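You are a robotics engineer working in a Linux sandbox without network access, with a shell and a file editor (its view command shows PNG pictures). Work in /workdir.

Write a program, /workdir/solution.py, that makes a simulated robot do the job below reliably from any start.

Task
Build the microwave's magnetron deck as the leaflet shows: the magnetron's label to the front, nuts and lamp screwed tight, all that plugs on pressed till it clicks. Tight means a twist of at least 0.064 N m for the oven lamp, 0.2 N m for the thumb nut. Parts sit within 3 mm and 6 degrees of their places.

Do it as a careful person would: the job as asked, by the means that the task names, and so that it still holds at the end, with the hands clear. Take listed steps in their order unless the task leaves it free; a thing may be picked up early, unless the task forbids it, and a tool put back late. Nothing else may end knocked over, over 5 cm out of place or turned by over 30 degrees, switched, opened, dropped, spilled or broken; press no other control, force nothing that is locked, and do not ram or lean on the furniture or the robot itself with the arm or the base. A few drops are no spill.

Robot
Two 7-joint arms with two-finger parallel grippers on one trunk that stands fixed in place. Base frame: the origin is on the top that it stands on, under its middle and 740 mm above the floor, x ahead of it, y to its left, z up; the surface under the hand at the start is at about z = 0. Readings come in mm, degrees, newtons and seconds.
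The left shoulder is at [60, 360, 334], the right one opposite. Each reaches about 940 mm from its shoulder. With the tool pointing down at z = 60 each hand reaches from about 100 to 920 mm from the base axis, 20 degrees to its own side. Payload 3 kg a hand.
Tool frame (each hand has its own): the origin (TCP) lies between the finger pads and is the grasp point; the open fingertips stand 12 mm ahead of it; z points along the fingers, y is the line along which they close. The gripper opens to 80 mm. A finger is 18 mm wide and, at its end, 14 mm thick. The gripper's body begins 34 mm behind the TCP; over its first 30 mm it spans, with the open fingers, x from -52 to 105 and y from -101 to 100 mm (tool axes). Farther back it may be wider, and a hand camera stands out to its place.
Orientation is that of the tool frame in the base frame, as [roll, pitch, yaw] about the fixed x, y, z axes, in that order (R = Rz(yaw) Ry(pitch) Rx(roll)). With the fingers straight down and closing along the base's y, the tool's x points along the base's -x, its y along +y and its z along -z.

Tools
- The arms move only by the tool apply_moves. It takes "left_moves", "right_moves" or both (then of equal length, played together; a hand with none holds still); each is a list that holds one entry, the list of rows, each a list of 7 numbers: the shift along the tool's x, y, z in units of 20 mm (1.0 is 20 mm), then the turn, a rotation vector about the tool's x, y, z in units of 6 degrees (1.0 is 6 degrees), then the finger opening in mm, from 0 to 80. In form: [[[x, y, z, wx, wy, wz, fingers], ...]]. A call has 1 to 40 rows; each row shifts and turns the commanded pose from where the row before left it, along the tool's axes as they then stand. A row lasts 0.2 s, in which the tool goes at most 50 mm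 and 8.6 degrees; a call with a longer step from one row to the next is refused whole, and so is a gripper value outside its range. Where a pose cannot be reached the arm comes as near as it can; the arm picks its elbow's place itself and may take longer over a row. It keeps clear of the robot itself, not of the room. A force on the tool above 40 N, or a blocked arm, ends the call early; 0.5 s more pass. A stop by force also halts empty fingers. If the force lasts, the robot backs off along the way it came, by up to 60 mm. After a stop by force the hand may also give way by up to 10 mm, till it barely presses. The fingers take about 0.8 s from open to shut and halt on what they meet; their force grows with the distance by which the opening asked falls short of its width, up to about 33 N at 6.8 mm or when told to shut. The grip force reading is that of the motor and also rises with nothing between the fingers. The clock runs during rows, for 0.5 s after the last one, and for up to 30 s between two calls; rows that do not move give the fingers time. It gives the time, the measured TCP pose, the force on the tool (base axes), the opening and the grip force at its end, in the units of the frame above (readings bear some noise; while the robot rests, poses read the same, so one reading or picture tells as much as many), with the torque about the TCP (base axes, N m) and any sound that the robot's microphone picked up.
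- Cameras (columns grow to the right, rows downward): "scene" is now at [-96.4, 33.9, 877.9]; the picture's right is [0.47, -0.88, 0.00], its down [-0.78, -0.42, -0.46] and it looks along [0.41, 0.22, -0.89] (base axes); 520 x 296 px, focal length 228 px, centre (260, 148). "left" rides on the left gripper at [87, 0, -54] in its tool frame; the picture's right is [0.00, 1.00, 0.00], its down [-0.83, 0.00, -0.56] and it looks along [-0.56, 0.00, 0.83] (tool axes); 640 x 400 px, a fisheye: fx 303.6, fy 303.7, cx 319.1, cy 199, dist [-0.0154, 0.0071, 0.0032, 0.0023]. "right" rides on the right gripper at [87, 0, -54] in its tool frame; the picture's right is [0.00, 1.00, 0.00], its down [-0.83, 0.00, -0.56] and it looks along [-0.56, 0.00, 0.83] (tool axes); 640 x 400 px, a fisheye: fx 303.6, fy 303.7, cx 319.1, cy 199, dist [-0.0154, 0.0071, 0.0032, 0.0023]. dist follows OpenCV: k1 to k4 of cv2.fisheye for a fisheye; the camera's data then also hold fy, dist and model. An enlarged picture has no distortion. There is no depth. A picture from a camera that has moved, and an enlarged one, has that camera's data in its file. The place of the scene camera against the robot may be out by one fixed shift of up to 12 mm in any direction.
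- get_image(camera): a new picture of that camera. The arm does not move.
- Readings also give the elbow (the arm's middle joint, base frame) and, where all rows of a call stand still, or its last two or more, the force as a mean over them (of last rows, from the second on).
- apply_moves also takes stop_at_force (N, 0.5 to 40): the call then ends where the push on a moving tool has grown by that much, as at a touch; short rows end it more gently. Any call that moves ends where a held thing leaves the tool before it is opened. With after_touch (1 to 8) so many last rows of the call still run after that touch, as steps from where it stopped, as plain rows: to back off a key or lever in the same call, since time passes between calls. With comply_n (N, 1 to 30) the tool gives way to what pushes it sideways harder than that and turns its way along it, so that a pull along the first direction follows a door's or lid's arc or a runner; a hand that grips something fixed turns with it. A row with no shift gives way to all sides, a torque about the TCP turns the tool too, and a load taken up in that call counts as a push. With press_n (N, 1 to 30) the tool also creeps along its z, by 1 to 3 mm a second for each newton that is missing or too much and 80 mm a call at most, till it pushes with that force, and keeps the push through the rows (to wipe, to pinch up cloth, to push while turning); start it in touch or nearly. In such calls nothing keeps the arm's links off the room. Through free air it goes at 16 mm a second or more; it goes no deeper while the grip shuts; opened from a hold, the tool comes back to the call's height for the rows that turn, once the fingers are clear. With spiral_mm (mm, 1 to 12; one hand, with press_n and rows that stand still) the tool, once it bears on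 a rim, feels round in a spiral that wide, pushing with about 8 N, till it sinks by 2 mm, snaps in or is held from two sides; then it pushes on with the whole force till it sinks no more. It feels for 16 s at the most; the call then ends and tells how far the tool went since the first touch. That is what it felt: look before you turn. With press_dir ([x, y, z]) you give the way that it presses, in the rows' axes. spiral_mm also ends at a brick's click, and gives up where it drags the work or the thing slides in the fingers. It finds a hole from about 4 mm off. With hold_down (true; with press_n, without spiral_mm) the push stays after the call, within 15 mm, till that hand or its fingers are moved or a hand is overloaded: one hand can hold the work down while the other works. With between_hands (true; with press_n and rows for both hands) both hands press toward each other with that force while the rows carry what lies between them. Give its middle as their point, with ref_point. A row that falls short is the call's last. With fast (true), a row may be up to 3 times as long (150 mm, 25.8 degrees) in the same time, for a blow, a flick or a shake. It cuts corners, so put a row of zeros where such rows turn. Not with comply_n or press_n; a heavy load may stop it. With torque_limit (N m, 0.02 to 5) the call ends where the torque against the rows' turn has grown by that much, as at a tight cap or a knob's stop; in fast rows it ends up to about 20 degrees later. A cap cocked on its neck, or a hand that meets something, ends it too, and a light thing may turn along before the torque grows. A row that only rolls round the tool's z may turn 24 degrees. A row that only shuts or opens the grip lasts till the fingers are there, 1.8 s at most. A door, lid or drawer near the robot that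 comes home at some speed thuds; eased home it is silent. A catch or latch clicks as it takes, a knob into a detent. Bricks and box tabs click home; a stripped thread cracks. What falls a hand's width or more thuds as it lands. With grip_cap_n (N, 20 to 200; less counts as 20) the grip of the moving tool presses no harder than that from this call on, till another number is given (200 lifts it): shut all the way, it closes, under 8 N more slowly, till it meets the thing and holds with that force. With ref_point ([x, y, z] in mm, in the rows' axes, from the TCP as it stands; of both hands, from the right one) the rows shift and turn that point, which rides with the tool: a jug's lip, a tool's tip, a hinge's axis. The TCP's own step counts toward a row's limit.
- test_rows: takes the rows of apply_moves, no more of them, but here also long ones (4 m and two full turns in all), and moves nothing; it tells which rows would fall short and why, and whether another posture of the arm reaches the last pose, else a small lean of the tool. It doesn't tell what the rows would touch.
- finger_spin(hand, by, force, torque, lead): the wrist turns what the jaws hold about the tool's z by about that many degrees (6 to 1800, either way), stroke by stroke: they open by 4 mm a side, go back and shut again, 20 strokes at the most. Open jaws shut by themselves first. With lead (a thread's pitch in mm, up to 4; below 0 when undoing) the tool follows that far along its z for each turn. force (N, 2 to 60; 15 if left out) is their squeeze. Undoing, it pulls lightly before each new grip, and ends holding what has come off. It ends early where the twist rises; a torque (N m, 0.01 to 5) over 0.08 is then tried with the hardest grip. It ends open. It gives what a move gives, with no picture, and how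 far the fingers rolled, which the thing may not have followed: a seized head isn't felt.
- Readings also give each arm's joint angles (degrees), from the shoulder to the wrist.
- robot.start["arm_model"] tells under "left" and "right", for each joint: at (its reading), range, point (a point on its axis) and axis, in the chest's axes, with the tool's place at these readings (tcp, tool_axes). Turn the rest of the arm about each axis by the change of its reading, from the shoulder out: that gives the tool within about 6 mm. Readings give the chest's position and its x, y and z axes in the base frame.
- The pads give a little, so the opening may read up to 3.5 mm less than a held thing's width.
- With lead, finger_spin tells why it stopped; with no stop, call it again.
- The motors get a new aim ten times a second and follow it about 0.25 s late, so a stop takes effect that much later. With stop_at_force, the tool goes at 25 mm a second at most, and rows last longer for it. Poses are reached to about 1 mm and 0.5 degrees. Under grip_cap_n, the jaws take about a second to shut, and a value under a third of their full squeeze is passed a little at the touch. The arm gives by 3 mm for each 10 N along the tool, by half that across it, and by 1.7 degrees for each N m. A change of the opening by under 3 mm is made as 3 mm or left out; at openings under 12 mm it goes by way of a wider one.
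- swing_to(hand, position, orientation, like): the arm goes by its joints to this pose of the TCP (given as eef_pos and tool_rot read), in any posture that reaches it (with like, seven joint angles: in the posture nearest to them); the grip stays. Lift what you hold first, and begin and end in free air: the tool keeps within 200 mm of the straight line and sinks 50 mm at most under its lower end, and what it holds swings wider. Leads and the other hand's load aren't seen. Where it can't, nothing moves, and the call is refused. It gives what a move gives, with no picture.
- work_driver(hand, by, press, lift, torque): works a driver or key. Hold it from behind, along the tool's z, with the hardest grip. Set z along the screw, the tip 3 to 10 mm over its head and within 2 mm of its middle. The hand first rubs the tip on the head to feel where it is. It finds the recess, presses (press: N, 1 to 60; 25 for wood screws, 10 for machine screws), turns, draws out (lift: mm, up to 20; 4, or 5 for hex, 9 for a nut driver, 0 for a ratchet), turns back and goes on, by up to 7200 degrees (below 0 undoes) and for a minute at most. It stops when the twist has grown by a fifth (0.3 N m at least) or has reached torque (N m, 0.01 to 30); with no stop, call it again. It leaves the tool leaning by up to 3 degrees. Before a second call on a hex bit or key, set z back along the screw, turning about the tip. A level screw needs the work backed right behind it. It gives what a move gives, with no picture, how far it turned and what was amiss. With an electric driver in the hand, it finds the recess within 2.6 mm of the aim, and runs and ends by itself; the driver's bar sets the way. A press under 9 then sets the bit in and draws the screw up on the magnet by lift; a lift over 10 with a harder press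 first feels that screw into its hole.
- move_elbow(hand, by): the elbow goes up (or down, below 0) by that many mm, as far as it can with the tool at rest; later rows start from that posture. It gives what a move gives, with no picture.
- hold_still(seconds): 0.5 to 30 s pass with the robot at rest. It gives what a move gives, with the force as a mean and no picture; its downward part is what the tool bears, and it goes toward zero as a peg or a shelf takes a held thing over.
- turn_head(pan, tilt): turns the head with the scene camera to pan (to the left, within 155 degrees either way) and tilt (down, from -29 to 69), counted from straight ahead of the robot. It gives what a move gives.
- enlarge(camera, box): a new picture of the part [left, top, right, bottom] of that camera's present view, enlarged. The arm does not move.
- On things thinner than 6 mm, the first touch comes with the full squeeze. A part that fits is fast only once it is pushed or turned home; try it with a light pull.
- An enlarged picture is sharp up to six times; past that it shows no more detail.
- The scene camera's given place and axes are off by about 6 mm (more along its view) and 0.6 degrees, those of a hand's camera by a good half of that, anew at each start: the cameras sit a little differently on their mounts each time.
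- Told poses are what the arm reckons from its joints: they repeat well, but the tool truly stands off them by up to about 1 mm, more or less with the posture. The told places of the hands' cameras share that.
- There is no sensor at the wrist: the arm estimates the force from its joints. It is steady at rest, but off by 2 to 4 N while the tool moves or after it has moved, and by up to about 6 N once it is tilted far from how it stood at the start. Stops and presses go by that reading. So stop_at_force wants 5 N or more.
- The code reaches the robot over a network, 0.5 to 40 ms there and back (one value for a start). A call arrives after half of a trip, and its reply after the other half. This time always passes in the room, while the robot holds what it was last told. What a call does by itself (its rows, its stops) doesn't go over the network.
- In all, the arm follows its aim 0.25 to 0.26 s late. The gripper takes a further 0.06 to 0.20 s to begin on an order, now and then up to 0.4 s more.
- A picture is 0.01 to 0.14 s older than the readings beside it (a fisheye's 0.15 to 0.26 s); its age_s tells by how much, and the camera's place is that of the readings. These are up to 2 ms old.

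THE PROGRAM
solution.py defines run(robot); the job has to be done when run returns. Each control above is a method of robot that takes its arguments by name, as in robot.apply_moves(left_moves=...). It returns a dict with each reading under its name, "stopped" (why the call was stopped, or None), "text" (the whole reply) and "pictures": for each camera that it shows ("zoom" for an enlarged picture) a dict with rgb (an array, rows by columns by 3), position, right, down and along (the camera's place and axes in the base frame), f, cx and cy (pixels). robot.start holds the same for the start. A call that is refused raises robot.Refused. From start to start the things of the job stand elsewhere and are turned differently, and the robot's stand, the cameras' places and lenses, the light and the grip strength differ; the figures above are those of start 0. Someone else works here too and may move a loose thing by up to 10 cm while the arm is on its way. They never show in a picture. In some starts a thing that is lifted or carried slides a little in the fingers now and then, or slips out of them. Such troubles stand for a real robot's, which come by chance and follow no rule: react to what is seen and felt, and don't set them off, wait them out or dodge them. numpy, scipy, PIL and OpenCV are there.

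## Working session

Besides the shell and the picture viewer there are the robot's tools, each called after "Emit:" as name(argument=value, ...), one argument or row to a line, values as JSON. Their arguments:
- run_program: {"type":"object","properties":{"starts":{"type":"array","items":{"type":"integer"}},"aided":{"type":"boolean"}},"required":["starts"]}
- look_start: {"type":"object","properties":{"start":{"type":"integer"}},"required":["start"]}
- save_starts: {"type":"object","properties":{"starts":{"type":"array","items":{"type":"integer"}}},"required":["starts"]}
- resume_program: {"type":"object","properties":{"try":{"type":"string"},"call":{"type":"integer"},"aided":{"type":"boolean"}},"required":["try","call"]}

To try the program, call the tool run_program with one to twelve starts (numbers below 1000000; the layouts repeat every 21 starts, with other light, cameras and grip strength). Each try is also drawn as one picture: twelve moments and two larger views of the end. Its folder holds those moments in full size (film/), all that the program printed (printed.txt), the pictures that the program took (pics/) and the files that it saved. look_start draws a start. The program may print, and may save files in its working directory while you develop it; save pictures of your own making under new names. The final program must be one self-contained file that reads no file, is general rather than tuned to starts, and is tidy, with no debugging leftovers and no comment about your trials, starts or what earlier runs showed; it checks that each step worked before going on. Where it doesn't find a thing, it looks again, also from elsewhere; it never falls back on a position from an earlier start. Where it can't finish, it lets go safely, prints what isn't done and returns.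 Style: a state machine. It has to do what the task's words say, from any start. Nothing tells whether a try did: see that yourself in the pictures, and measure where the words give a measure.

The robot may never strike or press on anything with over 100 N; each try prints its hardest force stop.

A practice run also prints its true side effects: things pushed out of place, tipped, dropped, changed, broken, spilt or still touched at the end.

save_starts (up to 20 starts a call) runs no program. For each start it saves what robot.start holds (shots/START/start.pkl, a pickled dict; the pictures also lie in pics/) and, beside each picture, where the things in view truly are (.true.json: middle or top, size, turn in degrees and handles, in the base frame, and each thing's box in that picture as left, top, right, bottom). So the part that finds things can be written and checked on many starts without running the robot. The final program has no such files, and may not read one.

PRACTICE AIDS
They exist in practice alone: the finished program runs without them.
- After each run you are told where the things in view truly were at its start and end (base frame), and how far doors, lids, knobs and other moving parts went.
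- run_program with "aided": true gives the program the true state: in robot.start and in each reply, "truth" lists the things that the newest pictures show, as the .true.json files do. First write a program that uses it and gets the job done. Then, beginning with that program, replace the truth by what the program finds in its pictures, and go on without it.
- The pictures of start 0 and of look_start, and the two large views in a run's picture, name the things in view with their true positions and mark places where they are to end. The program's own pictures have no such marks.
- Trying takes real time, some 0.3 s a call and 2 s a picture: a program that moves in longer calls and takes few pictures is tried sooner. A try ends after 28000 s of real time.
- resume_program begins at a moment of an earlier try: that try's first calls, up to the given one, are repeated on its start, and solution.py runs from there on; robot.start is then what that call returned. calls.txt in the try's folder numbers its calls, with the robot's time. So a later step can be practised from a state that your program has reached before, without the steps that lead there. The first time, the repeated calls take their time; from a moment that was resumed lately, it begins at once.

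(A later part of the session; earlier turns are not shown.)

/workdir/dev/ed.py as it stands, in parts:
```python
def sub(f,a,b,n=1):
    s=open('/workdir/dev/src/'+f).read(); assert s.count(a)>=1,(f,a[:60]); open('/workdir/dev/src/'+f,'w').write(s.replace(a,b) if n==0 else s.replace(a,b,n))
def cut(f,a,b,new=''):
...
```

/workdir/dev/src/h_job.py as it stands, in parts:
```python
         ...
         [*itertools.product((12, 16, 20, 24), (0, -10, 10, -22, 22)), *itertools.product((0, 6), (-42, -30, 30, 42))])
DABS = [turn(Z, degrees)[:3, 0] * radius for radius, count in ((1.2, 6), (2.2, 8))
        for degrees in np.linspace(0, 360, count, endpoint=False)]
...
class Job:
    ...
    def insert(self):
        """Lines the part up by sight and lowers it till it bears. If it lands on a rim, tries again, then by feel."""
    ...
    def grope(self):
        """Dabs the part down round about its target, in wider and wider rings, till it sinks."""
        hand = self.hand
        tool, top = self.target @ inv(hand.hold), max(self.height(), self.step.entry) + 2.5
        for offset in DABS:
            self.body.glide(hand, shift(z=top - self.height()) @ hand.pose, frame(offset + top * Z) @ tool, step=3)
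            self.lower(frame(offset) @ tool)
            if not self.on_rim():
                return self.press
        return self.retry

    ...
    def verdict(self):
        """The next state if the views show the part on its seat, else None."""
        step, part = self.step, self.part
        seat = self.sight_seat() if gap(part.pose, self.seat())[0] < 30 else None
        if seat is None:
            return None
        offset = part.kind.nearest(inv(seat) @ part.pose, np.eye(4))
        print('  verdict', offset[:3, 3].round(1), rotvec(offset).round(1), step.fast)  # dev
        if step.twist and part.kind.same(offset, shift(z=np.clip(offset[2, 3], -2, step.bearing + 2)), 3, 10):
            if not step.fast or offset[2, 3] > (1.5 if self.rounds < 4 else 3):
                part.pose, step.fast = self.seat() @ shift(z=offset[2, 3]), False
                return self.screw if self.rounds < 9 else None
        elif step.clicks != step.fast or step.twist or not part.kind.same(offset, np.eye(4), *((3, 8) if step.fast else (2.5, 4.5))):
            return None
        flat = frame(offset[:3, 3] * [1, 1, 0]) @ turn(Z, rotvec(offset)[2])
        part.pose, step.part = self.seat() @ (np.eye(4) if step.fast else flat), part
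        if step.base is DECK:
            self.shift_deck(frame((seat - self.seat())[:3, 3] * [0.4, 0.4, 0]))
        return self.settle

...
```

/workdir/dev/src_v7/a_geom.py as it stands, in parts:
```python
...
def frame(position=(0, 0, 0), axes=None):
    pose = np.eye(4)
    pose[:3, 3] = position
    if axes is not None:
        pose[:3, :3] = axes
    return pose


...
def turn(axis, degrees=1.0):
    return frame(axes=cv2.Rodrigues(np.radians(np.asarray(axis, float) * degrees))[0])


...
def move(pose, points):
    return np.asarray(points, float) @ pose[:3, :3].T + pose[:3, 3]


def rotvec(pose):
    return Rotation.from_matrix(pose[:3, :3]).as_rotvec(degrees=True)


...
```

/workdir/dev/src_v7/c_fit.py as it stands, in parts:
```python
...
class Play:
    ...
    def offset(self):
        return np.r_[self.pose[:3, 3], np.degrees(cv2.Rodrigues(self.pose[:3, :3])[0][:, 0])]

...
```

```bash
cd /workdir/dev; cat > /tmp/e3.py <<'EOF'
import sys; sys.path.insert(0,'/workdir/dev')
from ed import *
sub('h_job.py',"((1.2, 6), (2.2, 8))","((0.9, 6), (1.7, 10))")
sub('h_job.py',"        for offset in DABS:\n","        for offset in np.multiply(DABS, 0.8 + 0.2 * self.misses):\n")
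sub('h_job.py',"        flat = frame(offset[:3, 3] * [1, 1, 0]) @ turn(Z, rotvec(offset)[2])\n","        top = Z * part.kind.shape.corners[:, 2].max()\n        flat = frame(move(offset, top) * [1, 1, 0]) @ turn(Z, rotvec(offset)[2])\n")
EOF
python3 /tmp/e3.py; cat src/a_geom.py src/c_fit.py
```

```text
import contextlib
import heapq
import itertools
from collections import deque
from dataclasses import dataclass, field
from functools import cache, cached_property, lru_cache, reduce

import cv2
import numpy as np
from scipy.sparse.csgraph import dijkstra
from scipy.spatial import ConvexHull
from scipy.spatial.transform import Rotation

# ---------------------------------------------------------------------------
# Rigid motions (4 x 4 matrices; mm and degrees)
# ---------------------------------------------------------------------------

X, Y, Z = np.eye(3)


def unit(v):
    v = np.asarray(v, float)
    return v / np.maximum(np.linalg.norm(v, axis=-1, keepdims=True), 1e-12)


def frame(position=(0, 0, 0), axes=None):
    pose = np.eye(4)
    pose[:3, 3] = position
    if axes is not None:
        pose[:3, :3] = axes
    return pose


def shift(x=0.0, y=0.0, z=0.0):
    return frame((x, y, z))


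def turn(axis, degrees=1.0):
    return frame(axes=cv2.Rodrigues(np.radians(np.asarray(axis, float) * degrees))[0])


def inv(pose):
    return frame(-pose[:3, 3] @ pose[:3, :3], pose[:3, :3].T)


def move(pose, points):
    return np.asarray(points, float) @ pose[:3, :3].T + pose[:3, 3]


def rotvec(pose):
    return Rotation.from_matrix(pose[:3, :3]).as_rotvec(degrees=True)


def angle(a, b):
    return float(np.degrees(np.arccos(np.clip(np.dot(unit(a), unit(b)), -1, 1))))


def gap(a, b):
    """Distance and angle between two poses."""
    cosine = (np.sum(a[:3, :3] * b[:3, :3]) - 1) / 2
    return float(np.linalg.norm(a[:3, 3] - b[:3, 3])), float(np.degrees(np.arccos(np.clip(cosine, -1, 1))))


def blend(a, b, share):
    return frame(a[:3, 3] + (b[:3, 3] - a[:3, 3]) * share, a[:3, :3]) @ turn(rotvec(inv(a) @ b), share)


def align(a, b):
    """The smallest turn that takes direction a to direction b."""
    axis = np.cross(a, b)
    if np.linalg.norm(axis) < 1e-9:
        axis = np.cross(a, X if abs(unit(a)[0]) < 0.9 else Y)
    return turn(unit(axis), angle(a, b))


# ---------------------------------------------------------------------------
# Shapes: every thing is a set of convex solids
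# ---------------------------------------------------------------------------

class Solid:
    """The hull of `points`, grown by `rounding`. `weight` says how far its edges count in a picture."""

    def __init__(self, points, colour=None, rounding=0.0, weight=1.0, coarse=None):
        self.points = np.asarray(points, float)
        self.colour, self.rounding, self.weight = colour, rounding, weight
        self.corners = self.points if coarse is None else coarse
        planes = ConvexHull(self.corners).equations
        self.planes = planes[np.unique(planes.round(4), axis=0, return_index=True)[1]] - [0, 0, 0, rounding]
        self.centre = (self.points.min(0) + self.points.max(0)) / 2
        self.radius = np.linalg.norm(self.points - self.centre, axis=1).max() + 2 * rounding

    def distance(self, points):
        return (points @ self.planes[:, :3].T + self.planes[:, 3]).max(-1)

    def blocks(self, eye, points, slack):
        """Which sight lines from `eye` to `points` cut more than `slack` into this solid."""
        normals = self.planes[:, :3]
        start = normals @ eye + self.planes[:, 3] + slack
        rate = (points - eye) @ normals.T
        cut = -start / np.where(np.abs(rate) < 1e-9, 1e-9, rate)
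        entry = np.where(rate <= -1e-9, cut, 0).max(1)
        return entry < np.minimum(np.where(rate > -1e-9, cut, 1).min(1), 1)


def span(size):
    return (-size / 2, size / 2) if np.isscalar(size) else size


def box(x, y, z, colour=None, rounding=0.0, weight=1.0, at=(0, 0)):
    """Each side is a centred length or a (from, to) pair."""
    sides = [(span(s)[0] + rounding, span(s)[1] - rounding) for s in (x, y, z)]
    return Solid(np.array(list(itertools.product(*sides))) + [*at, 0], colour, rounding, weight)


def lathe(profile, colour=None, at=(0, 0), weight=1.0, stretch=(0, 0), scale=(1, 1), pose=np.eye(4)):
    """A convex profile of (radius, z) turned about z; `stretch` pulls the quarters apart into a rounded oblong."""
    def points(count):
        around = (np.arange(count) + 0.5) * 2 * np.pi / count
        ring = np.column_stack([np.cos(around), np.sin(around)])
        grow = 1 / np.cos(np.pi / count) ** 0.7
        return move(pose, np.vstack([np.column_stack([ring * r * grow * scale + np.sign(ring) * stretch + at,
                                                      np.full(count, z)]) for r, z in profile]))
    return Solid(points(40), colour, 0.0, weight, points(12))


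def cylinder(radius, z, colour=None, **more):
    return lathe([(radius, span(z)[0]), (radius, span(z)[1])], colour, **more)


def joined(first, second):
    """The hull of two solids."""
    return Solid(np.vstack([first.points, second.points]), first.colour,
                 coarse=np.vstack([first.corners, second.corners]))


def hole(radius, z, facing=1, colour=None, **more):
    """The rim of a hole, or a round mark, in the face at height z."""
    return cylinder(radius, (z - 0.8 * facing, z + 0.03 * facing), colour, **more)


def patch(x, y, z, facing=1, colour=None, **more):
    """The rim of an oblong opening, or a label, in the face at height z."""
    return box(x, y, (z - 0.8 * facing, z + 0.03 * facing), colour, **more)


def hull_edges(points):
    """The edges of the points' hull: both ends, and the normals of the two faces that meet there."""
    hull = ConvexHull(points)
    normals = hull.equations[:, :3]
    return [(*points[np.delete(corners, k)], normals[face], normals[other])
            for face, (corners, others) in enumerate(zip(hull.simplices, hull.neighbors))
            for k, other in enumerate(others) if other > face and normals[face] @ normals[other] < 0.99999]


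class Shape:
    """Solids with sample points along their edges and over their faces. `blocks` are rough boxes around them."""

    def __init__(self, solids, spacing=1.5, blocks=None):
        self.solids = solids
        corners = np.vstack([s.corners + sign * s.rounding for s in solids for sign in (-1, 1)])
        self.low, self.high = corners.min(0), corners.max(0)
        self.centre = (self.low + self.high) / 2
        self.radius = np.linalg.norm(corners - self.centre, axis=1).max()
        self.corners = corners[ConvexHull(corners).vertices]
        self.centres = np.array([s.centre for s in solids])
        self.radii = np.array([s.radius for s in solids])
        self.spacing = spacing
        self.blocks = blocks or [(frame(self.centre), self.high - self.centre)]

    def distance(self, points, within=np.inf):
        """Signed distance of the points from the shape (a lower bound), cut off at `within`."""
        result = np.full(len(points), float(within))
        for solid in self.solids:
            near = ((points - solid.centre) ** 2).sum(1) < (solid.radius + within) ** 2
            if near.any():
                result[near] = np.minimum(result[near], solid.distance(points[near]))
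        return result

    def lowest(self, pose):
        return min(move(pose, solid.points)[:, 2].min() - solid.rounding for solid in self.solids)

    def hides(self, eye, points, slack=0.25, owner=None):
        """Which of the points can't be seen from `eye` for this shape."""
        hidden = np.zeros(len(points), bool)
        rays = unit(points - eye)
        offsets = self.centres - eye
        near = (offsets ** 2).sum(1) - np.maximum(rays @ offsets.T, 0) ** 2 < (self.radii - min(slack, 0)) ** 2
        for index in np.flatnonzero(near.any(0)):
            test = near[:, index] & ~hidden
            if owner is not None:
                test &= owner != index
            if test.any():
                hidden[test] = self.solids[index].blocks(eye, points[test], slack)
        return hidden

    @cached_property
    def edges(self):
        """Samples along the edges: place, direction, the two faces' normals, rounding, weight, crease, solid."""
        rows = []
        for index, solid in enumerate(self.solids):
            if not solid.weight:
                continue
            for a, b, first, second in hull_edges(solid.points):
                length = np.linalg.norm(b - a)
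                count = max(1, round(length / self.spacing))
                weight = solid.weight * min(1.0, length / self.spacing)
                crease = (first @ second < 0.5) / (1 + 3 * solid.rounding)
                rest = [*((b - a) / length), *first, *second, solid.rounding, weight, crease, index]
                rows += [[*(a + (b - a) * (k + 0.5) / count), *rest] for k in range(count)]
        return np.array(rows)

    @cached_property
    def wires(self):
        """Points along the edges of the coarse solids, for clearances."""
        return np.vstack([np.linspace(a, b, 2 + int(np.linalg.norm(b - a) / max(3.0, self.spacing)))
                          + unit(first + second) * solid.rounding
                          for solid in self.solids for a, b, first, second in hull_edges(solid.corners)])

    @cached_property
    def outline(self):
        """A few points spread over the shape's edges."""
        picked = [self.wires[np.argmax(np.linalg.norm(self.wires - self.centre, axis=1))]]
        apart = np.full(len(self.wires), np.inf)
        while apart.max() > max(10.0, self.radius / 4):
            apart = np.minimum(apart, np.linalg.norm(self.wires - picked[-1], axis=1))
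            picked.append(self.wires[np.argmax(apart)])
        return np.array(picked)

    @cached_property
    def faces(self):
        """Points on the outer surface: positions, normals, and the index of the solid of each."""
        random = np.random.default_rng(0)
        cell = (1.6 * self.spacing) ** 2
        rows = []
        for index, solid in enumerate(self.solids):
            hull = ConvexHull(solid.points)
            triangles = solid.points[hull.simplices]
            areas = np.linalg.norm(np.cross(*(triangles[:, 1:] - triangles[:, :1]).swapaxes(0, 1)), axis=1) / 2
            picked = np.searchsorted(np.cumsum(areas), np.arange(0.5, areas.sum() / cell) * cell)
            normals = hull.equations[picked, :3]
            points = np.einsum('nk,nkj->nj', random.dirichlet([1, 1, 1], len(picked)), triangles[picked])
            rows.append(np.column_stack([points + normals * solid.rounding, normals, np.full(len(picked), index)]))
        rows = np.vstack(rows)
        probes = rows[:, :3] + rows[:, 3:6] * 0.01
        buried = np.any([(s.distance(probes) < 0) & (rows[:, 6] != i) for i, s in enumerate(self.solids)], axis=0)
        rows = random.permutation(rows[~buried])
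        return rows[:, :3], rows[:, 3:6], rows[:, 6].astype(int)

    def contour(self, eye):
        """Edge samples in sight from `eye`: points, tangents and weights."""
        edges = self.edges
        sight = eye - edges[:, :3]
        first, second = (edges[:, 6:9] * sight).sum(1) > 0, (edges[:, 9:12] * sight).sum(1) > 0
        rows = np.flatnonzero((first != second) | (first & (edges[:, 14] > 0)))
        edges, sight, outline = edges[rows], sight[rows], (first != second)[rows]
        outward = unit(edges[:, 6:9] + edges[:, 9:12])
        side = np.cross(edges[:, 3:6], unit(sight))
        side_on = np.linalg.norm(side, axis=1)
        side = unit(side) * np.sign((side * outward).sum(1))[:, None]
        points = edges[:, :3] + np.where(outline[:, None], side, outward) * edges[:, 12:13]
        weights = edges[:, 13] * np.where(outline, 1.0, 0.7 * edges[:, 14]) * side_on
        keep = (side_on > 0.15) & ~self.hides(eye, points, owner=edges[:, 15])
        return points[keep], edges[keep, 3:6], weights[keep]


# ---------------------------------------------------------------------------
# Pictures, and fitting shapes to their edges
# ---------------------------------------------------------------------------

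def in_sight(eye, points, things, balls=np.zeros((0, 4))):
    """Which of the points can be seen from the eye past the things and balls."""
    rays, lengths = unit(points - eye), np.linalg.norm(points - eye, axis=1)[:, None]

    def near(centres, radii):
        offsets = centres - eye
        along = rays @ offsets.T
        nearest = np.clip(along, 0, lengths)
        return (offsets ** 2).sum(1) + nearest * (nearest - 2 * along) < radii ** 2

    seen = ~near(balls[:, :3], balls[:, 3]).any(1)
    if things:
        close = near(np.array([t.middle for t in things]), np.array([t.kind.shape.radius for t in things]))
        for thing, test in zip(things, close.T):
            test = test & seen
            if test.any():
                back = inv(thing.pose)
                seen[test] = ~thing.kind.shape.hides(move(back, eye), move(back, points[test]), slack=-0.3)
    return seen


@lru_cache(maxsize=24)
def smoothed(view, level):
    image = view.rgb.astype(np.float32)
    if level:
        image = cv2.resize(image, None, fx=0.5 ** level, fy=0.5 ** level, interpolation=cv2.INTER_AREA)
    return cv2.GaussianBlur(image, (0, 0), 0.7 if level else 0.9)


class View:
    """An enlarged (pinhole) picture. `pose` is the camera's; `cover` and `balls` are what of the robot blocks it."""

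    def __init__(self, picture, hand):
        self.hand = hand
        axes = np.column_stack([picture['right'], picture['down'], picture['along']])
        self.told = frame(picture['position'], Rotation.from_matrix(axes).as_matrix())
        self.rgb = np.ascontiguousarray(picture['rgb'])
        self.f = float(picture['f'])
        self.middle = np.array([picture['cx'], picture['cy']], float) - 0.5
        self.size = np.array(self.rgb.shape[1::-1])
        self.cover, self.balls = [], np.zeros((0, 4))
        self.slop = 0.6

    @property
    def pose(self):
        return self.told @ self.hand.correction

    def pixels(self, points):
        """Points in the camera's frame to pixels."""
        return points[..., :2] / np.maximum(points[..., 2:], 1.0) * self.f + self.middle

    def project(self, points):
        return self.pixels(move(inv(self.pose), points))

    def inside(self, pixels, border=2):
        return ((pixels > border) & (pixels < self.size - 1 - border)).all(-1)

    def cast(self, pixels, height):
        """Where the rays of these pixels meet the level plane at `height`."""
        flat = (np.asarray(pixels, float) - self.middle) / self.f
        rays = np.concatenate([flat, np.ones(flat.shape[:-1] + (1,))], -1) @ self.pose[:3, :3].T
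        return self.pose[:3, 3] + rays * ((height - self.pose[2, 3]) / np.minimum(rays[..., 2], -1e-3))[..., None]

    def clear(self, points, others=(), own=None):
        """Which points in the base frame lie in the picture with nothing in front of them but `own`."""
        seen = self.inside(self.project(points))
        if seen.any():
            things = [thing for thing in (*self.cover, *others) if thing is not own]
            seen[seen] = in_sight(self.pose[:3, 3], points[seen], things, self.balls)
        return seen

    def edge_offsets(self, pixels, normals, reach):
        """Up to three colour edges along each normal: their offsets in pixels, and their strengths."""
        level = int(np.clip(np.ceil(np.log2(reach / 9)), 0, 3))
        zoom = 2 ** level
        steps = np.arange(-np.ceil(reach / zoom) - 2, np.ceil(reach / zoom) + 3)
        line = (pixels[:, None] + 0.5) / zoom - 0.5 + steps[:, None] * normals[:, None]
        along = normals[:, None, ::-1] * [1.5, -1.5]
        profile = sum(cv2.remap(smoothed(self, level), (line + k * along).astype(np.float32), None, cv2.INTER_LINEAR,
                                borderMode=cv2.BORDER_REPLICATE) for k in (-1, 0, 1)) / 3
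        slope = np.linalg.norm(profile[:, 2:] - profile[:, :-2], axis=2) / 2
        before, here, after = slope[:, :-2], slope[:, 1:-1], slope[:, 2:]
        strength = np.where((here >= before) & (here > after) & (here > 2.0), here, 0)
        place = steps[2:-2] + (before - after) / np.minimum(2 * (before - 2 * here + after), -1e-6)
        best = np.argsort(-strength, axis=1)[:, :3]
        strength = np.take_along_axis(strength, best, 1)
        return np.where(strength > 0, np.take_along_axis(place, best, 1) * zoom, 0), strength


class Play:
    """An unknown small motion: none, give or take so many mm along and degrees about each axis."""

    def __init__(self, mm, degrees):
        self.spread = np.r_[np.broadcast_to(mm, 3), np.broadcast_to(degrees, 3)].astype(float)
        self.pose = np.eye(4)

    def offset(self):
        return np.r_[self.pose[:3, 3], np.degrees(cv2.Rodrigues(self.pose[:3, :3])[0][:, 0])]

    def change(self, step):
        self.pose = frame(self.pose[:3, 3] + step[:3], turn(step[3:])[:3, :3] @ self.pose[:3, :3])


def product(path):
    return reduce(np.matmul, [getattr(link, 'pose', link) for link in path])


class Sighting:
    """One shape in one picture. `path` is the poses and plays that lead from the camera to the shape."""

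    def __init__(self, view, shape, path, others=(), own=None):
        self.view, self.shape, self.path, self.others, self.own = view, shape, path, others, own

    def search(self, reach):
        """Samples the shape's visible edges, and finds the picture's edges within `reach` mm of them."""
        view, relative = self.view, product(self.path)
        points, tangents, weights = self.shape.contour(inv(relative)[:3, 3])
        local = move(relative, points)
        seen = view.clear(move(view.pose, local), self.others, self.own)
        self.share = weights[seen].sum() / max(weights.sum(), 1e-9)
        self.points, self.weights = points[seen], weights[seen]
        self.pixels = view.pixels(local[seen])
        ahead = view.pixels(move(relative, self.points + 0.1 * tangents[seen]))
        self.normals = unit(ahead - self.pixels)[:, ::-1] * [1, -1]
        self.reach = max(2.5, reach * view.f / max(move(relative, self.shape.centre)[2], 50))
        self.offsets = self.strength = np.zeros((0, 3))
        if seen.any():
            self.offsets, self.strength = view.edge_offsets(self.pixels, self.normals, self.reach)

    def equations(self):
        """Misses in pixels, their weights, and how they change with each play."""
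        relative, levers = np.eye(4), {}
        for link in self.path:
            if isinstance(link, Play):
                levers[link] = relative @ frame(link.pose[:3, 3])
            relative = relative @ getattr(link, 'pose', link)
        points = move(relative, self.points)
        misses = self.offsets - ((self.view.pixels(points) - self.pixels) * self.normals).sum(1)[:, None]
        merit = np.sqrt(self.strength) / (1 + (misses / (0.35 * self.reach)) ** 2)
        rows, best = np.arange(len(points)), merit.argmax(1)
        misses, strength = misses[rows, best], self.strength[rows, best]
        self.agree = np.maximum(0, 1 - (misses / self.reach) ** 2) ** 2 / (1 + (misses / (0.3 * self.reach)) ** 2)
        self.agree *= strength / (strength + 4)
        pull = np.column_stack([self.normals, -(self.normals * points[:, :2]).sum(1) / points[:, 2]])
        pull *= self.view.f / points[:, 2:]
        changes = {play: np.hstack([pull @ lever[:3, :3], np.radians(np.cross(points - lever[:3, 3], pull)) @ lever[:3, :3]])
                   for play, lever in levers.items()}
        return misses, self.agree * self.weights, changes


def adjust(sightings, reaches):
    """Sets the plays so that the shapes lie on the pictures' edges; returns the share of their edges that do."""
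    plays = list({link: None for sighting in sightings for link in sighting.path if isinstance(link, Play)})
    columns = {play: np.arange(6) + 6 * index for index, play in enumerate(plays)}
    stiffness = np.concatenate([play.spread for play in plays]) ** -2
    for reach in reaches:
        for sighting in sightings:
            sighting.search(reach)
        for _ in range(4):
            matrix, vector = np.diag(stiffness), -stiffness * np.concatenate([play.offset() for play in plays])
            for sighting in sightings:
                misses, weights, changes = sighting.equations()
                used = np.concatenate([columns[play] for play in changes])
                change = np.hstack(list(changes.values()))
                weights = weights / (0.5 * sighting.reach) ** 2
                matrix[np.ix_(used, used)] += change.T @ (change * weights[:, None])
                vector[used] += change.T @ (misses * weights)
            for play, step in zip(plays, np.linalg.solve(matrix, vector).reshape(-1, 6)):
                play.change(step)
    return agreement(sightings)


def agreement(sightings):
    return float(sum(s.agree @ s.weights for s in sightings) / max(sum(s.weights.sum() for s in sightings), 1e-9))


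def loosened(thing, mm, degrees):
    """The path to a thing that may be off by so much along and about the base's axes."""
    return [frame(thing.middle), Play(mm, degrees), frame(-thing.middle) @ thing.pose]


def camera_path(view):
    return [Play(view.slop, min(view.slop / 8, 0.1)), inv(view.pose)]


def refine(thing, views, others, reaches, mm=(6, 6, 3), degrees=(8, 8, 15)):
    """The thing laid on its edges in the views, and its sightings."""
    path = loosened(thing, mm, degrees)
    sightings = [Sighting(view, thing.kind.shape, camera_path(view) + path, others, thing) for view in views]
    adjust(sightings, reaches)
    return Thing(thing.kind, product(path)), sightings


def calibrate(views, deck, others, reaches):
    """Finds how the cameras truly sit on their hands, from the deck and the fingers; returns the deck."""
    mounts = {view.hand: Play(4, 0.5) for view in views}
    path = loosened(deck, (8, 8, 0.2), (0.05, 0.05, 3))
    sightings = []
    for view in views:
        mount, fingers = mounts[view.hand], view.cover[0]
        sightings += [Sighting(view, deck.kind.shape, [mount, Play(0.25, 0.03), inv(view.pose)] + path, others),
                      Sighting(view, fingers.kind.shape, [mount, inv(view.pose) @ fingers.pose], own=fingers)]
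    agreed = adjust(sightings, reaches)
    for hand, mount in mounts.items():
        hand.correction = hand.correction @ inv(mount.pose)
    return Thing(deck.kind, product(path)), agreed
```

```bash
cd /workdir/dev; cat src/c_search.py
```

```text
# ---------------------------------------------------------------------------
# Finding things by colour and shape
# ---------------------------------------------------------------------------

COLOURS = ('black', 'iron', 'metal', 'white', 'brass', 'orange', 'red', 'teal', 'blue', 'mat')
ALIKE = {'black': ('black', 'iron'), 'white': ('white', 'metal')}
DIRECTIONS = [Z] + [move(turn(Z, azimuth + 15 * (row % 2)) @ turn(Y, slant), Z)
                    for row, slant in enumerate((16, 30, 44, 58)) for azimuth in range(0, 360, 60 if row == 0 else 30)]


def ramp(values, zero, one):
    return np.clip((values - zero) / (one - zero), 0, 1)


def mat_colour(rgb):
    """The colour of the green mat in a picture, or None if little of it shows."""
    pixels = rgb[::6, ::6].reshape(-1, 3) + 4.0
    red, blue = np.log(pixels[:, [0, 2]] / pixels[:, 1:2]).T
    green = (-0.5 < red) & (red < -0.1) & (-0.4 < blue) & (blue < -0.02) & (pixels[:, 1] > 60)
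    return np.median(pixels[green], axis=0) if green.mean() > 0.15 else None


@lru_cache(maxsize=20)
def colour_maps(view):
    """For each colour, how well each pixel shows it (0 to 255), judged against the mat."""
    logs = np.log((cv2.GaussianBlur(view.rgb, (0, 0), 0.8) + np.float32(4)) / view.hand.mat.astype(np.float32))
    red, blue, light = logs[..., 0] - logs[..., 1], logs[..., 2] - logs[..., 1], logs.max(-1)
    grey = ramp(red, 0.06, 0.14) * ramp(red, 0.42, 0.32) * ramp(blue, -0.15, -0.05) * ramp(blue, 0.32, 0.22)
    plain = ramp(red, -0.3, -0.15) * ramp(red, 0.5, 0.35) * ramp(blue, -0.35, -0.2) * ramp(blue, 0.42, 0.28)
    maps = (np.maximum(grey * ramp(light, -0.15, -0.45), plain * ramp(light, -0.9, -1.3)),
            grey * ramp(light, -1.1, -0.7), grey * ramp(light, -0.6, -0.2), grey * ramp(light, -0.35, 0.1),
            ramp(blue, -0.15, -0.35) * ramp(red, 0.72, 0.6), ramp(red, 0.5, 0.65) * ramp(blue, -0.15, -0.3),
            ramp(red, 0.7, 0.95) * ramp(blue, -0.35, -0.2), ramp(red, -0.15, -0.3) * ramp(blue, 0.33, 0.22),
            ramp(blue, 0.28, 0.42), ramp(np.hypot(red, blue), 0.14, 0.07))
    return (np.array(maps) * 255).astype(np.uint8)


def fill(mask, view, points):
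    local = move(inv(view.pose), points)
    if local[:, 2].max() > 10:
        pixels = np.clip(view.pixels(local[local[:, 2] > 10]), -5000, 5000)
        cv2.fillConvexPoly(mask, cv2.convexHull(pixels.round().astype(np.int32)), 1)


@lru_cache(maxsize=20)
def robot_mask(view):
    mask = np.zeros(view.rgb.shape[:2], np.uint8)
    for thing in view.cover:
        for solid in thing.kind.shape.solids:
            fill(mask, view, move(thing.pose, solid.corners))
    for *centre, radius in view.balls:
        fill(mask, view, centre + radius * np.vstack([DIRECTIONS[-24:], -np.array(DIRECTIONS[-24:]), X, -X, Y, -Y])
             @ align(unit(centre - view.pose[:3, 3]), Z)[:3, :3] * 1.12)
    return mask


def taken(view, known, key):
    """The pixels that can't show a new thing of the key colour: the robot, and what is known to be there."""
    mask = robot_mask(view).copy()
    for thing in known:
        for solid in thing.kind.shape.solids:
            if not thing.kind.flat or solid.colour not in ('metal', 'blue', None) or solid.colour in ALIKE.get(key, (key,)):
                fill(mask, view, move(thing.pose, solid.corners + np.sign(solid.corners - solid.centre) * solid.rounding))
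    return cv2.dilate(mask, np.ones((3, 3), np.uint8))


@cache
def template(kind, rest):
    """Points of a resting thing as seen from above, and a ring around it: their places and colours, each point's
    share in its colour, and each colour's share in the whole."""
    shape, pose = kind.shape, kind.resting(kind.downs[rest])
    points, normals, solids = (part[:2500] for part in shape.faces)
    shown = np.zeros(len(points))
    for direction in np.array(DIRECTIONS[:19:2]) @ pose[:3, :3]:
        shown += np.maximum(normals @ direction, 0) * ~shape.hides(direction * 2000, points, slack=0.02, owner=solids)
    named = np.array([solid.colour or '' for solid in shape.solids])[solids]
    rows = []
    named[(named == 'mirror') & (normals @ pose[2, :3] > 0.7)] = 'metal'
    for index, colour in enumerate(COLOURS):
        own = np.flatnonzero((named == colour) & (shown > 0.5))
        if len(own):
            area = shown[own].sum()
            own = own[:36]
            rows.append(np.column_stack([move(pose, points[own]), np.full(len(own), index),
                                         shown[own] / shown[own].sum() * area ** 0.5]))
    main = max(rows, key=lambda group: group[:, 4].sum())[0, 3]
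    rows = np.vstack(rows)
    rows[:, 4] *= 0.75 / rows[:, 4].sum()
    corners = move(pose, shape.corners)
    height = corners[:, 2].max()
    hull = corners[ConvexHull(corners[:, :2]).vertices, :2]
    hull = np.vstack([hull, hull[:1]])
    way = np.r_[0, np.cumsum(np.linalg.norm(np.diff(hull, axis=0), axis=1))]
    ring = np.column_stack([np.interp(np.linspace(0, way[-1], 24, endpoint=False), way, side) for side in hull.T])
    outward = unit(np.roll(ring, -1, 0) - np.roll(ring, 1, 0))[:, ::-1] * [1, -1]
    ring = np.column_stack([ring + outward * (4 + 0.15 * min(height, 60)), np.tile([min(height, 60) / 2, ~int(main), 0.25 / 24], (24, 1))])
    rows = np.vstack([rows, ring])
    groups = rows[:, 4:] * (rows[:, 3:4] == np.unique(rows[:, 3]))
    return rows[:, :3], rows[:, 3].astype(int), (groups / groups.sum(0)).astype(np.float32), groups.sum(0)


class Evidence:
    """What one picture has to say about a thing of one kind, leaving out what is known already."""

    def __init__(self, view, kind, known):
        self.view, self.kind = view, kind
        self.maps = colour_maps(view)
        self.free = 1 - taken(view, known, kind.key)
        self.free[[0, -1]] = self.free[:, [0, -1]] = 0
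        self.lens = np.column_stack([view.f * X, view.f * Y, [*view.middle + 0.5, 1]]) @ inv(view.pose)[:3]

    def seeds(self):
        """Middles of the patches of the kind's key colour that are of a likely size."""
        patches = ((self.maps[COLOURS.index(self.kind.key)] > 128) & self.free).astype(np.uint8)
        _, _, sizes, middles = cv2.connectedComponentsWithStats(cv2.morphologyEx(patches, cv2.MORPH_OPEN, np.ones((2, 2))))
        places = self.view.cast(middles[1:], self.kind.shape.centre[2])
        areas = sizes[1:, cv2.CC_STAT_AREA] * (np.linalg.norm(places - self.view.pose[:3, 3], axis=1) / self.view.f) ** 2
        return middles[1:][areas > self.kind.key_area]

    def share(self, places):
        """The share of the places that are in sight, weighted by how large they show."""
        distance = np.linalg.norm(places.mean(0) - self.view.pose[:3, 3])
        return self.read(np.zeros((1, 3)), places, np.zeros(1, int))[1].mean() * self.view.f / distance

    def read(self, points, places, colours):
        """How well the points, shifted to each of the places, show their colours; and whether they are in sight."""
        column, row, depth = ((points @ self.lens[k, :3]).astype(np.float32)[..., None, :]
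                              + (places @ self.lens[k, :3] + self.lens[k, 3]).astype(np.float32)[:, None] for k in range(3))
        width, height = self.view.size.tolist()
        depth = np.maximum(depth, 1)
        flat = (row / depth).clip(0, height - 1).astype(np.int32) * width + (column / depth).clip(0, width - 1).astype(np.int32)
        match = self.maps.take(flat + np.maximum(colours, ~colours).astype(np.int32) * self.free.size)
        free = self.free.take(flat)
        return ((match ^ ((colours < 0) * 255).astype(np.uint8)) * free).astype(np.float32) / 255, free.astype(np.float32)

    def scores(self, rest, yaws, places):
        """Summed match, and summed weight in sight, of the resting thing for each yaw at each place."""
        points, colours, weights, _ = template(self.kind, rest)
        match, free = self.read(points @ about_z(np.radians(yaws)).swapaxes(1, 2), places, colours)
        return match @ weights, free @ weights


def pooled(evidence, rest, yaws, places):
    match, weight = np.sum([e.scores(rest, yaws, places) for e in evidence], axis=0)
    shares = template(evidence[0].kind, rest)[3] + 0.15
    return np.exp(np.log(0.05 + 0.95 * match / (weight + 0.15)) @ shares / shares.sum())


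def grid(count, step):
    steps = np.arange(-count, count + 1) * step
    return np.array(list(itertools.product(steps, steps, [0.0])))


def guesses(kind, evidence, allowed, yaws=None):
    """Resting poses that fit the colours: (score, thing), best first."""
    radius, found, tried = kind.shape.radius, [], []
    for first in evidence:
        eye = first.view.pose[:3, 3]
        for seed, rest in itertools.product(first.seeds(), range(len(kind.downs))):
            points, colours, weights, _ = template(kind, rest)
            mark = (weights.sum(1) * (colours == COLOURS.index(kind.key))) @ points
            spot = first.view.cast(seed, mark[2] + 4)
            if not allowed(spot) or any(r == rest and np.linalg.norm(spot - p) < radius / 5 for r, p in tried):
                continue
            tried.append((rest, spot))
            turns = np.arange(0, kind.period(kind.downs[rest]), 12.0) if yaws is None else yaws
            places = spot - Z * (mark[2] + 4) + grid(6, (radius / 2 + np.linalg.norm(mark[:2])) / 6)
            places[:, 2] = 0 if kind.flat else 4
            seeing = [first] + sorted((e for e in evidence if e is not first), key=lambda e: -e.share(places))[:3]
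            seeing = [e for e in seeing if e is first or e.share(places)]
            table = pooled(seeing if kind.flat else [first], rest, turns, places)
            best = table.max(1)
            peaks = np.flatnonzero((best >= np.roll(best, 1)) & (best >= np.roll(best, -1)) & (best > max(0.4, 0.85 * best.max())))
            for peak in peaks[np.argsort(-best[peaks])][:4]:
                place, yaw = places[table[peak].argmax()], turns[peak]
                if not kind.flat:
                    ray = (place + Z * mark[2] - eye) / (place[2] + mark[2] - eye[2])
                    trials = place + np.arange(-4, 37, 4)[:, None] * ray
                    place = trials[(pooled(seeing, rest, [yaw], trials)[0] - trials[:, 2] / 2000).argmax()]
                for step in (radius / 14, radius / 40):
                    near, trials = yaw + np.arange(-1, 2) * 70 * step / radius, place + grid(2, step)
                    fine = pooled(seeing, rest, near, trials)
                    row, column = np.unravel_index(fine.argmax(), fine.shape)
                    yaw, place = near[row], trials[column]
                found.append((fine.max() - 0.02 * rest, Thing(kind, frame(place) @ turn(Z, yaw) @ kind.resting(kind.downs[rest]))))
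    return sorted(found, key=lambda entry: -entry[0])


def colour_fit(thing, evidence):
    """How well the thing's visible faces show their colours."""
    shape = thing.kind.shape
    points, normals, solids = (part[:500] for part in shape.faces)
    colours = np.array([COLOURS.index(s.colour) if s.colour in COLOURS else -1 for s in shape.solids])[solids]
    groups = colours[:, None] == np.unique(colours[colours >= 0])
    total = weight = 0.0
    for each in evidence:
        eye = move(inv(thing.pose), each.view.pose[:3, 3])
        facing = np.maximum((unit(eye - points) * normals).sum(1), 0) * ~shape.hides(eye, points, 0.02, solids)
        match, free = each.read(move(thing.pose, points), np.zeros((1, 3)), np.maximum(colours, 0))
        total, weight = total + (facing * match[0]) @ groups, weight + (facing * free[0]) @ groups
    return float(np.exp(np.average(np.log(0.03 + total / (weight + 1e-6)), weights=weight ** 0.5 + 1e-9)))


def best_views(thing, views, others, count=3):
    points = move(thing.pose, thing.kind.shape.outline)
    worth = [view.clear(points, others, thing).mean() * view.f / np.linalg.norm(thing.middle - view.pose[:3, 3]) for view in views]
    return [views[k] for k in np.argsort(worth)[::-1][:count] if worth[k] > 0.2 * max(worth)]


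def overlap(a, b):
    points = move(inv(a.pose) @ b.pose, b.kind.shape.faces[0][:200])
    return (a.kind.shape.distance(points, 5) < 1).mean() > 0.15


def narrowing(first, last):
    return np.geomspace(first, last, 2 + int(np.log(first / last) / 0.36))


def variants(thing):
    """Poses that may be mistaken for this one: of a tray, along its length; of a part, leaning on the edge of something."""
    if thing.kind.flat:
        return [Thing(thing.kind, thing.pose @ shift(side * length)) for length in (15, 30, 45) for side in BOTH]
    middle, small = frame(thing.middle), thing.kind.shape.radius < 40
    return [Thing(thing.kind, middle @ turn(turn(Z, side)[:3, 0], degrees) @ inv(middle) @ thing.pose)
            for degrees in ((25, 50) if small else (12, 26)) for side in range(0, 360, 60)]


def detect(kind, views, known, allowed, count=1, yaws=None, finest=1.5, hints=()):
    """Up to `count` things of this kind that the views show, besides the known things: (quality, thing) each.

    `hints` are things to try first."""
    evidence = [Evidence(view, kind, known) for view in views]
    fitted, starts, tries = [], [], 2 + 4 * len(kind.downs)

    def fit(guess, seeing):
        thing, sightings = refine(guess, seeing, known, narrowing(2.5 + kind.shape.radius / 10, finest), *kind.slack)
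        quality = agreement(sightings) * colour_fit(thing, [e for e in evidence if e.view in seeing]) ** 0.5
        return (quality - 0.15) * np.mean([s.weights.sum() for s in sightings]) ** 0.6, quality, thing, seeing

    ranked = guesses(kind, evidence, allowed, yaws)
    for score, guess in [(1, hint) for hint in hints] + ranked:
        if len(starts) >= tries * count or ranked and score < 0.75 * ranked[0][0]:
            break
        near = [other for other in starts if np.linalg.norm(other.middle - guess.middle) < kind.shape.radius]
        seeing = best_views(guess, views, known)
        if not seeing or len(near) > 0.8 * tries or any(kind.same(guess.pose, other.pose, kind.shape.radius / 4, 11) for other in near):
            continue
        starts.append(guess)
        fitted.append(fit(guess, seeing))
    chosen, retries = [], 2 + count
    for worth, quality, thing, seeing in sorted(fitted, key=lambda entry: -entry[0]):
        rivals = [other for other in known + [t for _, t in chosen] if other.kind.flat == kind.flat]
        if len(chosen) == count or any(overlap(other, thing) for other in rivals):
            continue
        while retries and 0.13 < quality < (0.6 if kind.flat else 0.45):
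            retries -= 1
            best = max((fit(guess, seeing) for guess in variants(thing)), key=lambda entry: entry[0])
            if best[0] < worth + 0.1 * abs(worth):
                break
            worth, quality, thing, _ = best
        if quality > 0.24 and not any(overlap(other, thing) for other in rivals):
            chosen.append((quality, thing))
    return chosen


def find_trays(views, known, allowed):
    """The trays look much alike: of the places that fit each, takes the best set in which none overlap."""
    options = [[(0, None), *detect(kind, views, known, allowed, 3, yaws)]
               for kind, yaws in ((LAMP_TRAY, CROSSWISE), (FUSE_TRAY, CROSSWISE), (NUT_TRAY, None))]
    sets = [entries for entries in itertools.product(*options)
            if not any(a and b and overlap(a, b) for (_, a), (_, b) in itertools.permutations(entries, 2))]
    return [tray for _, tray in max(sets, key=lambda entries: sum(quality for quality, _ in entries)) if tray]


def find_leaflet(views, known, deck):
    """The leaflet stands behind the deck and faces the robot."""
    places = deck.middle * [1, 1, 0] + [320, 0, 0] + grid(14, 10)
    place = places[pooled([Evidence(view, LEAFLET, known) for view in views], 0, [-90], places)[0].argmax()]
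    fits = []
    for sideways in range(-150, 151, 30):
        guess = Thing(LEAFLET, shift(place[0], deck.middle[1] + sideways) @ turn(Z, -90) @ LEAFLET.resting(-Z))
        leaflet, sightings = refine(guess, best_views(guess, views, known), known, narrowing(25, 4), *LEAFLET.slack)
        fits.append((agreement(sightings), leaflet))
    return max(fits, key=lambda entry: entry[0])
```

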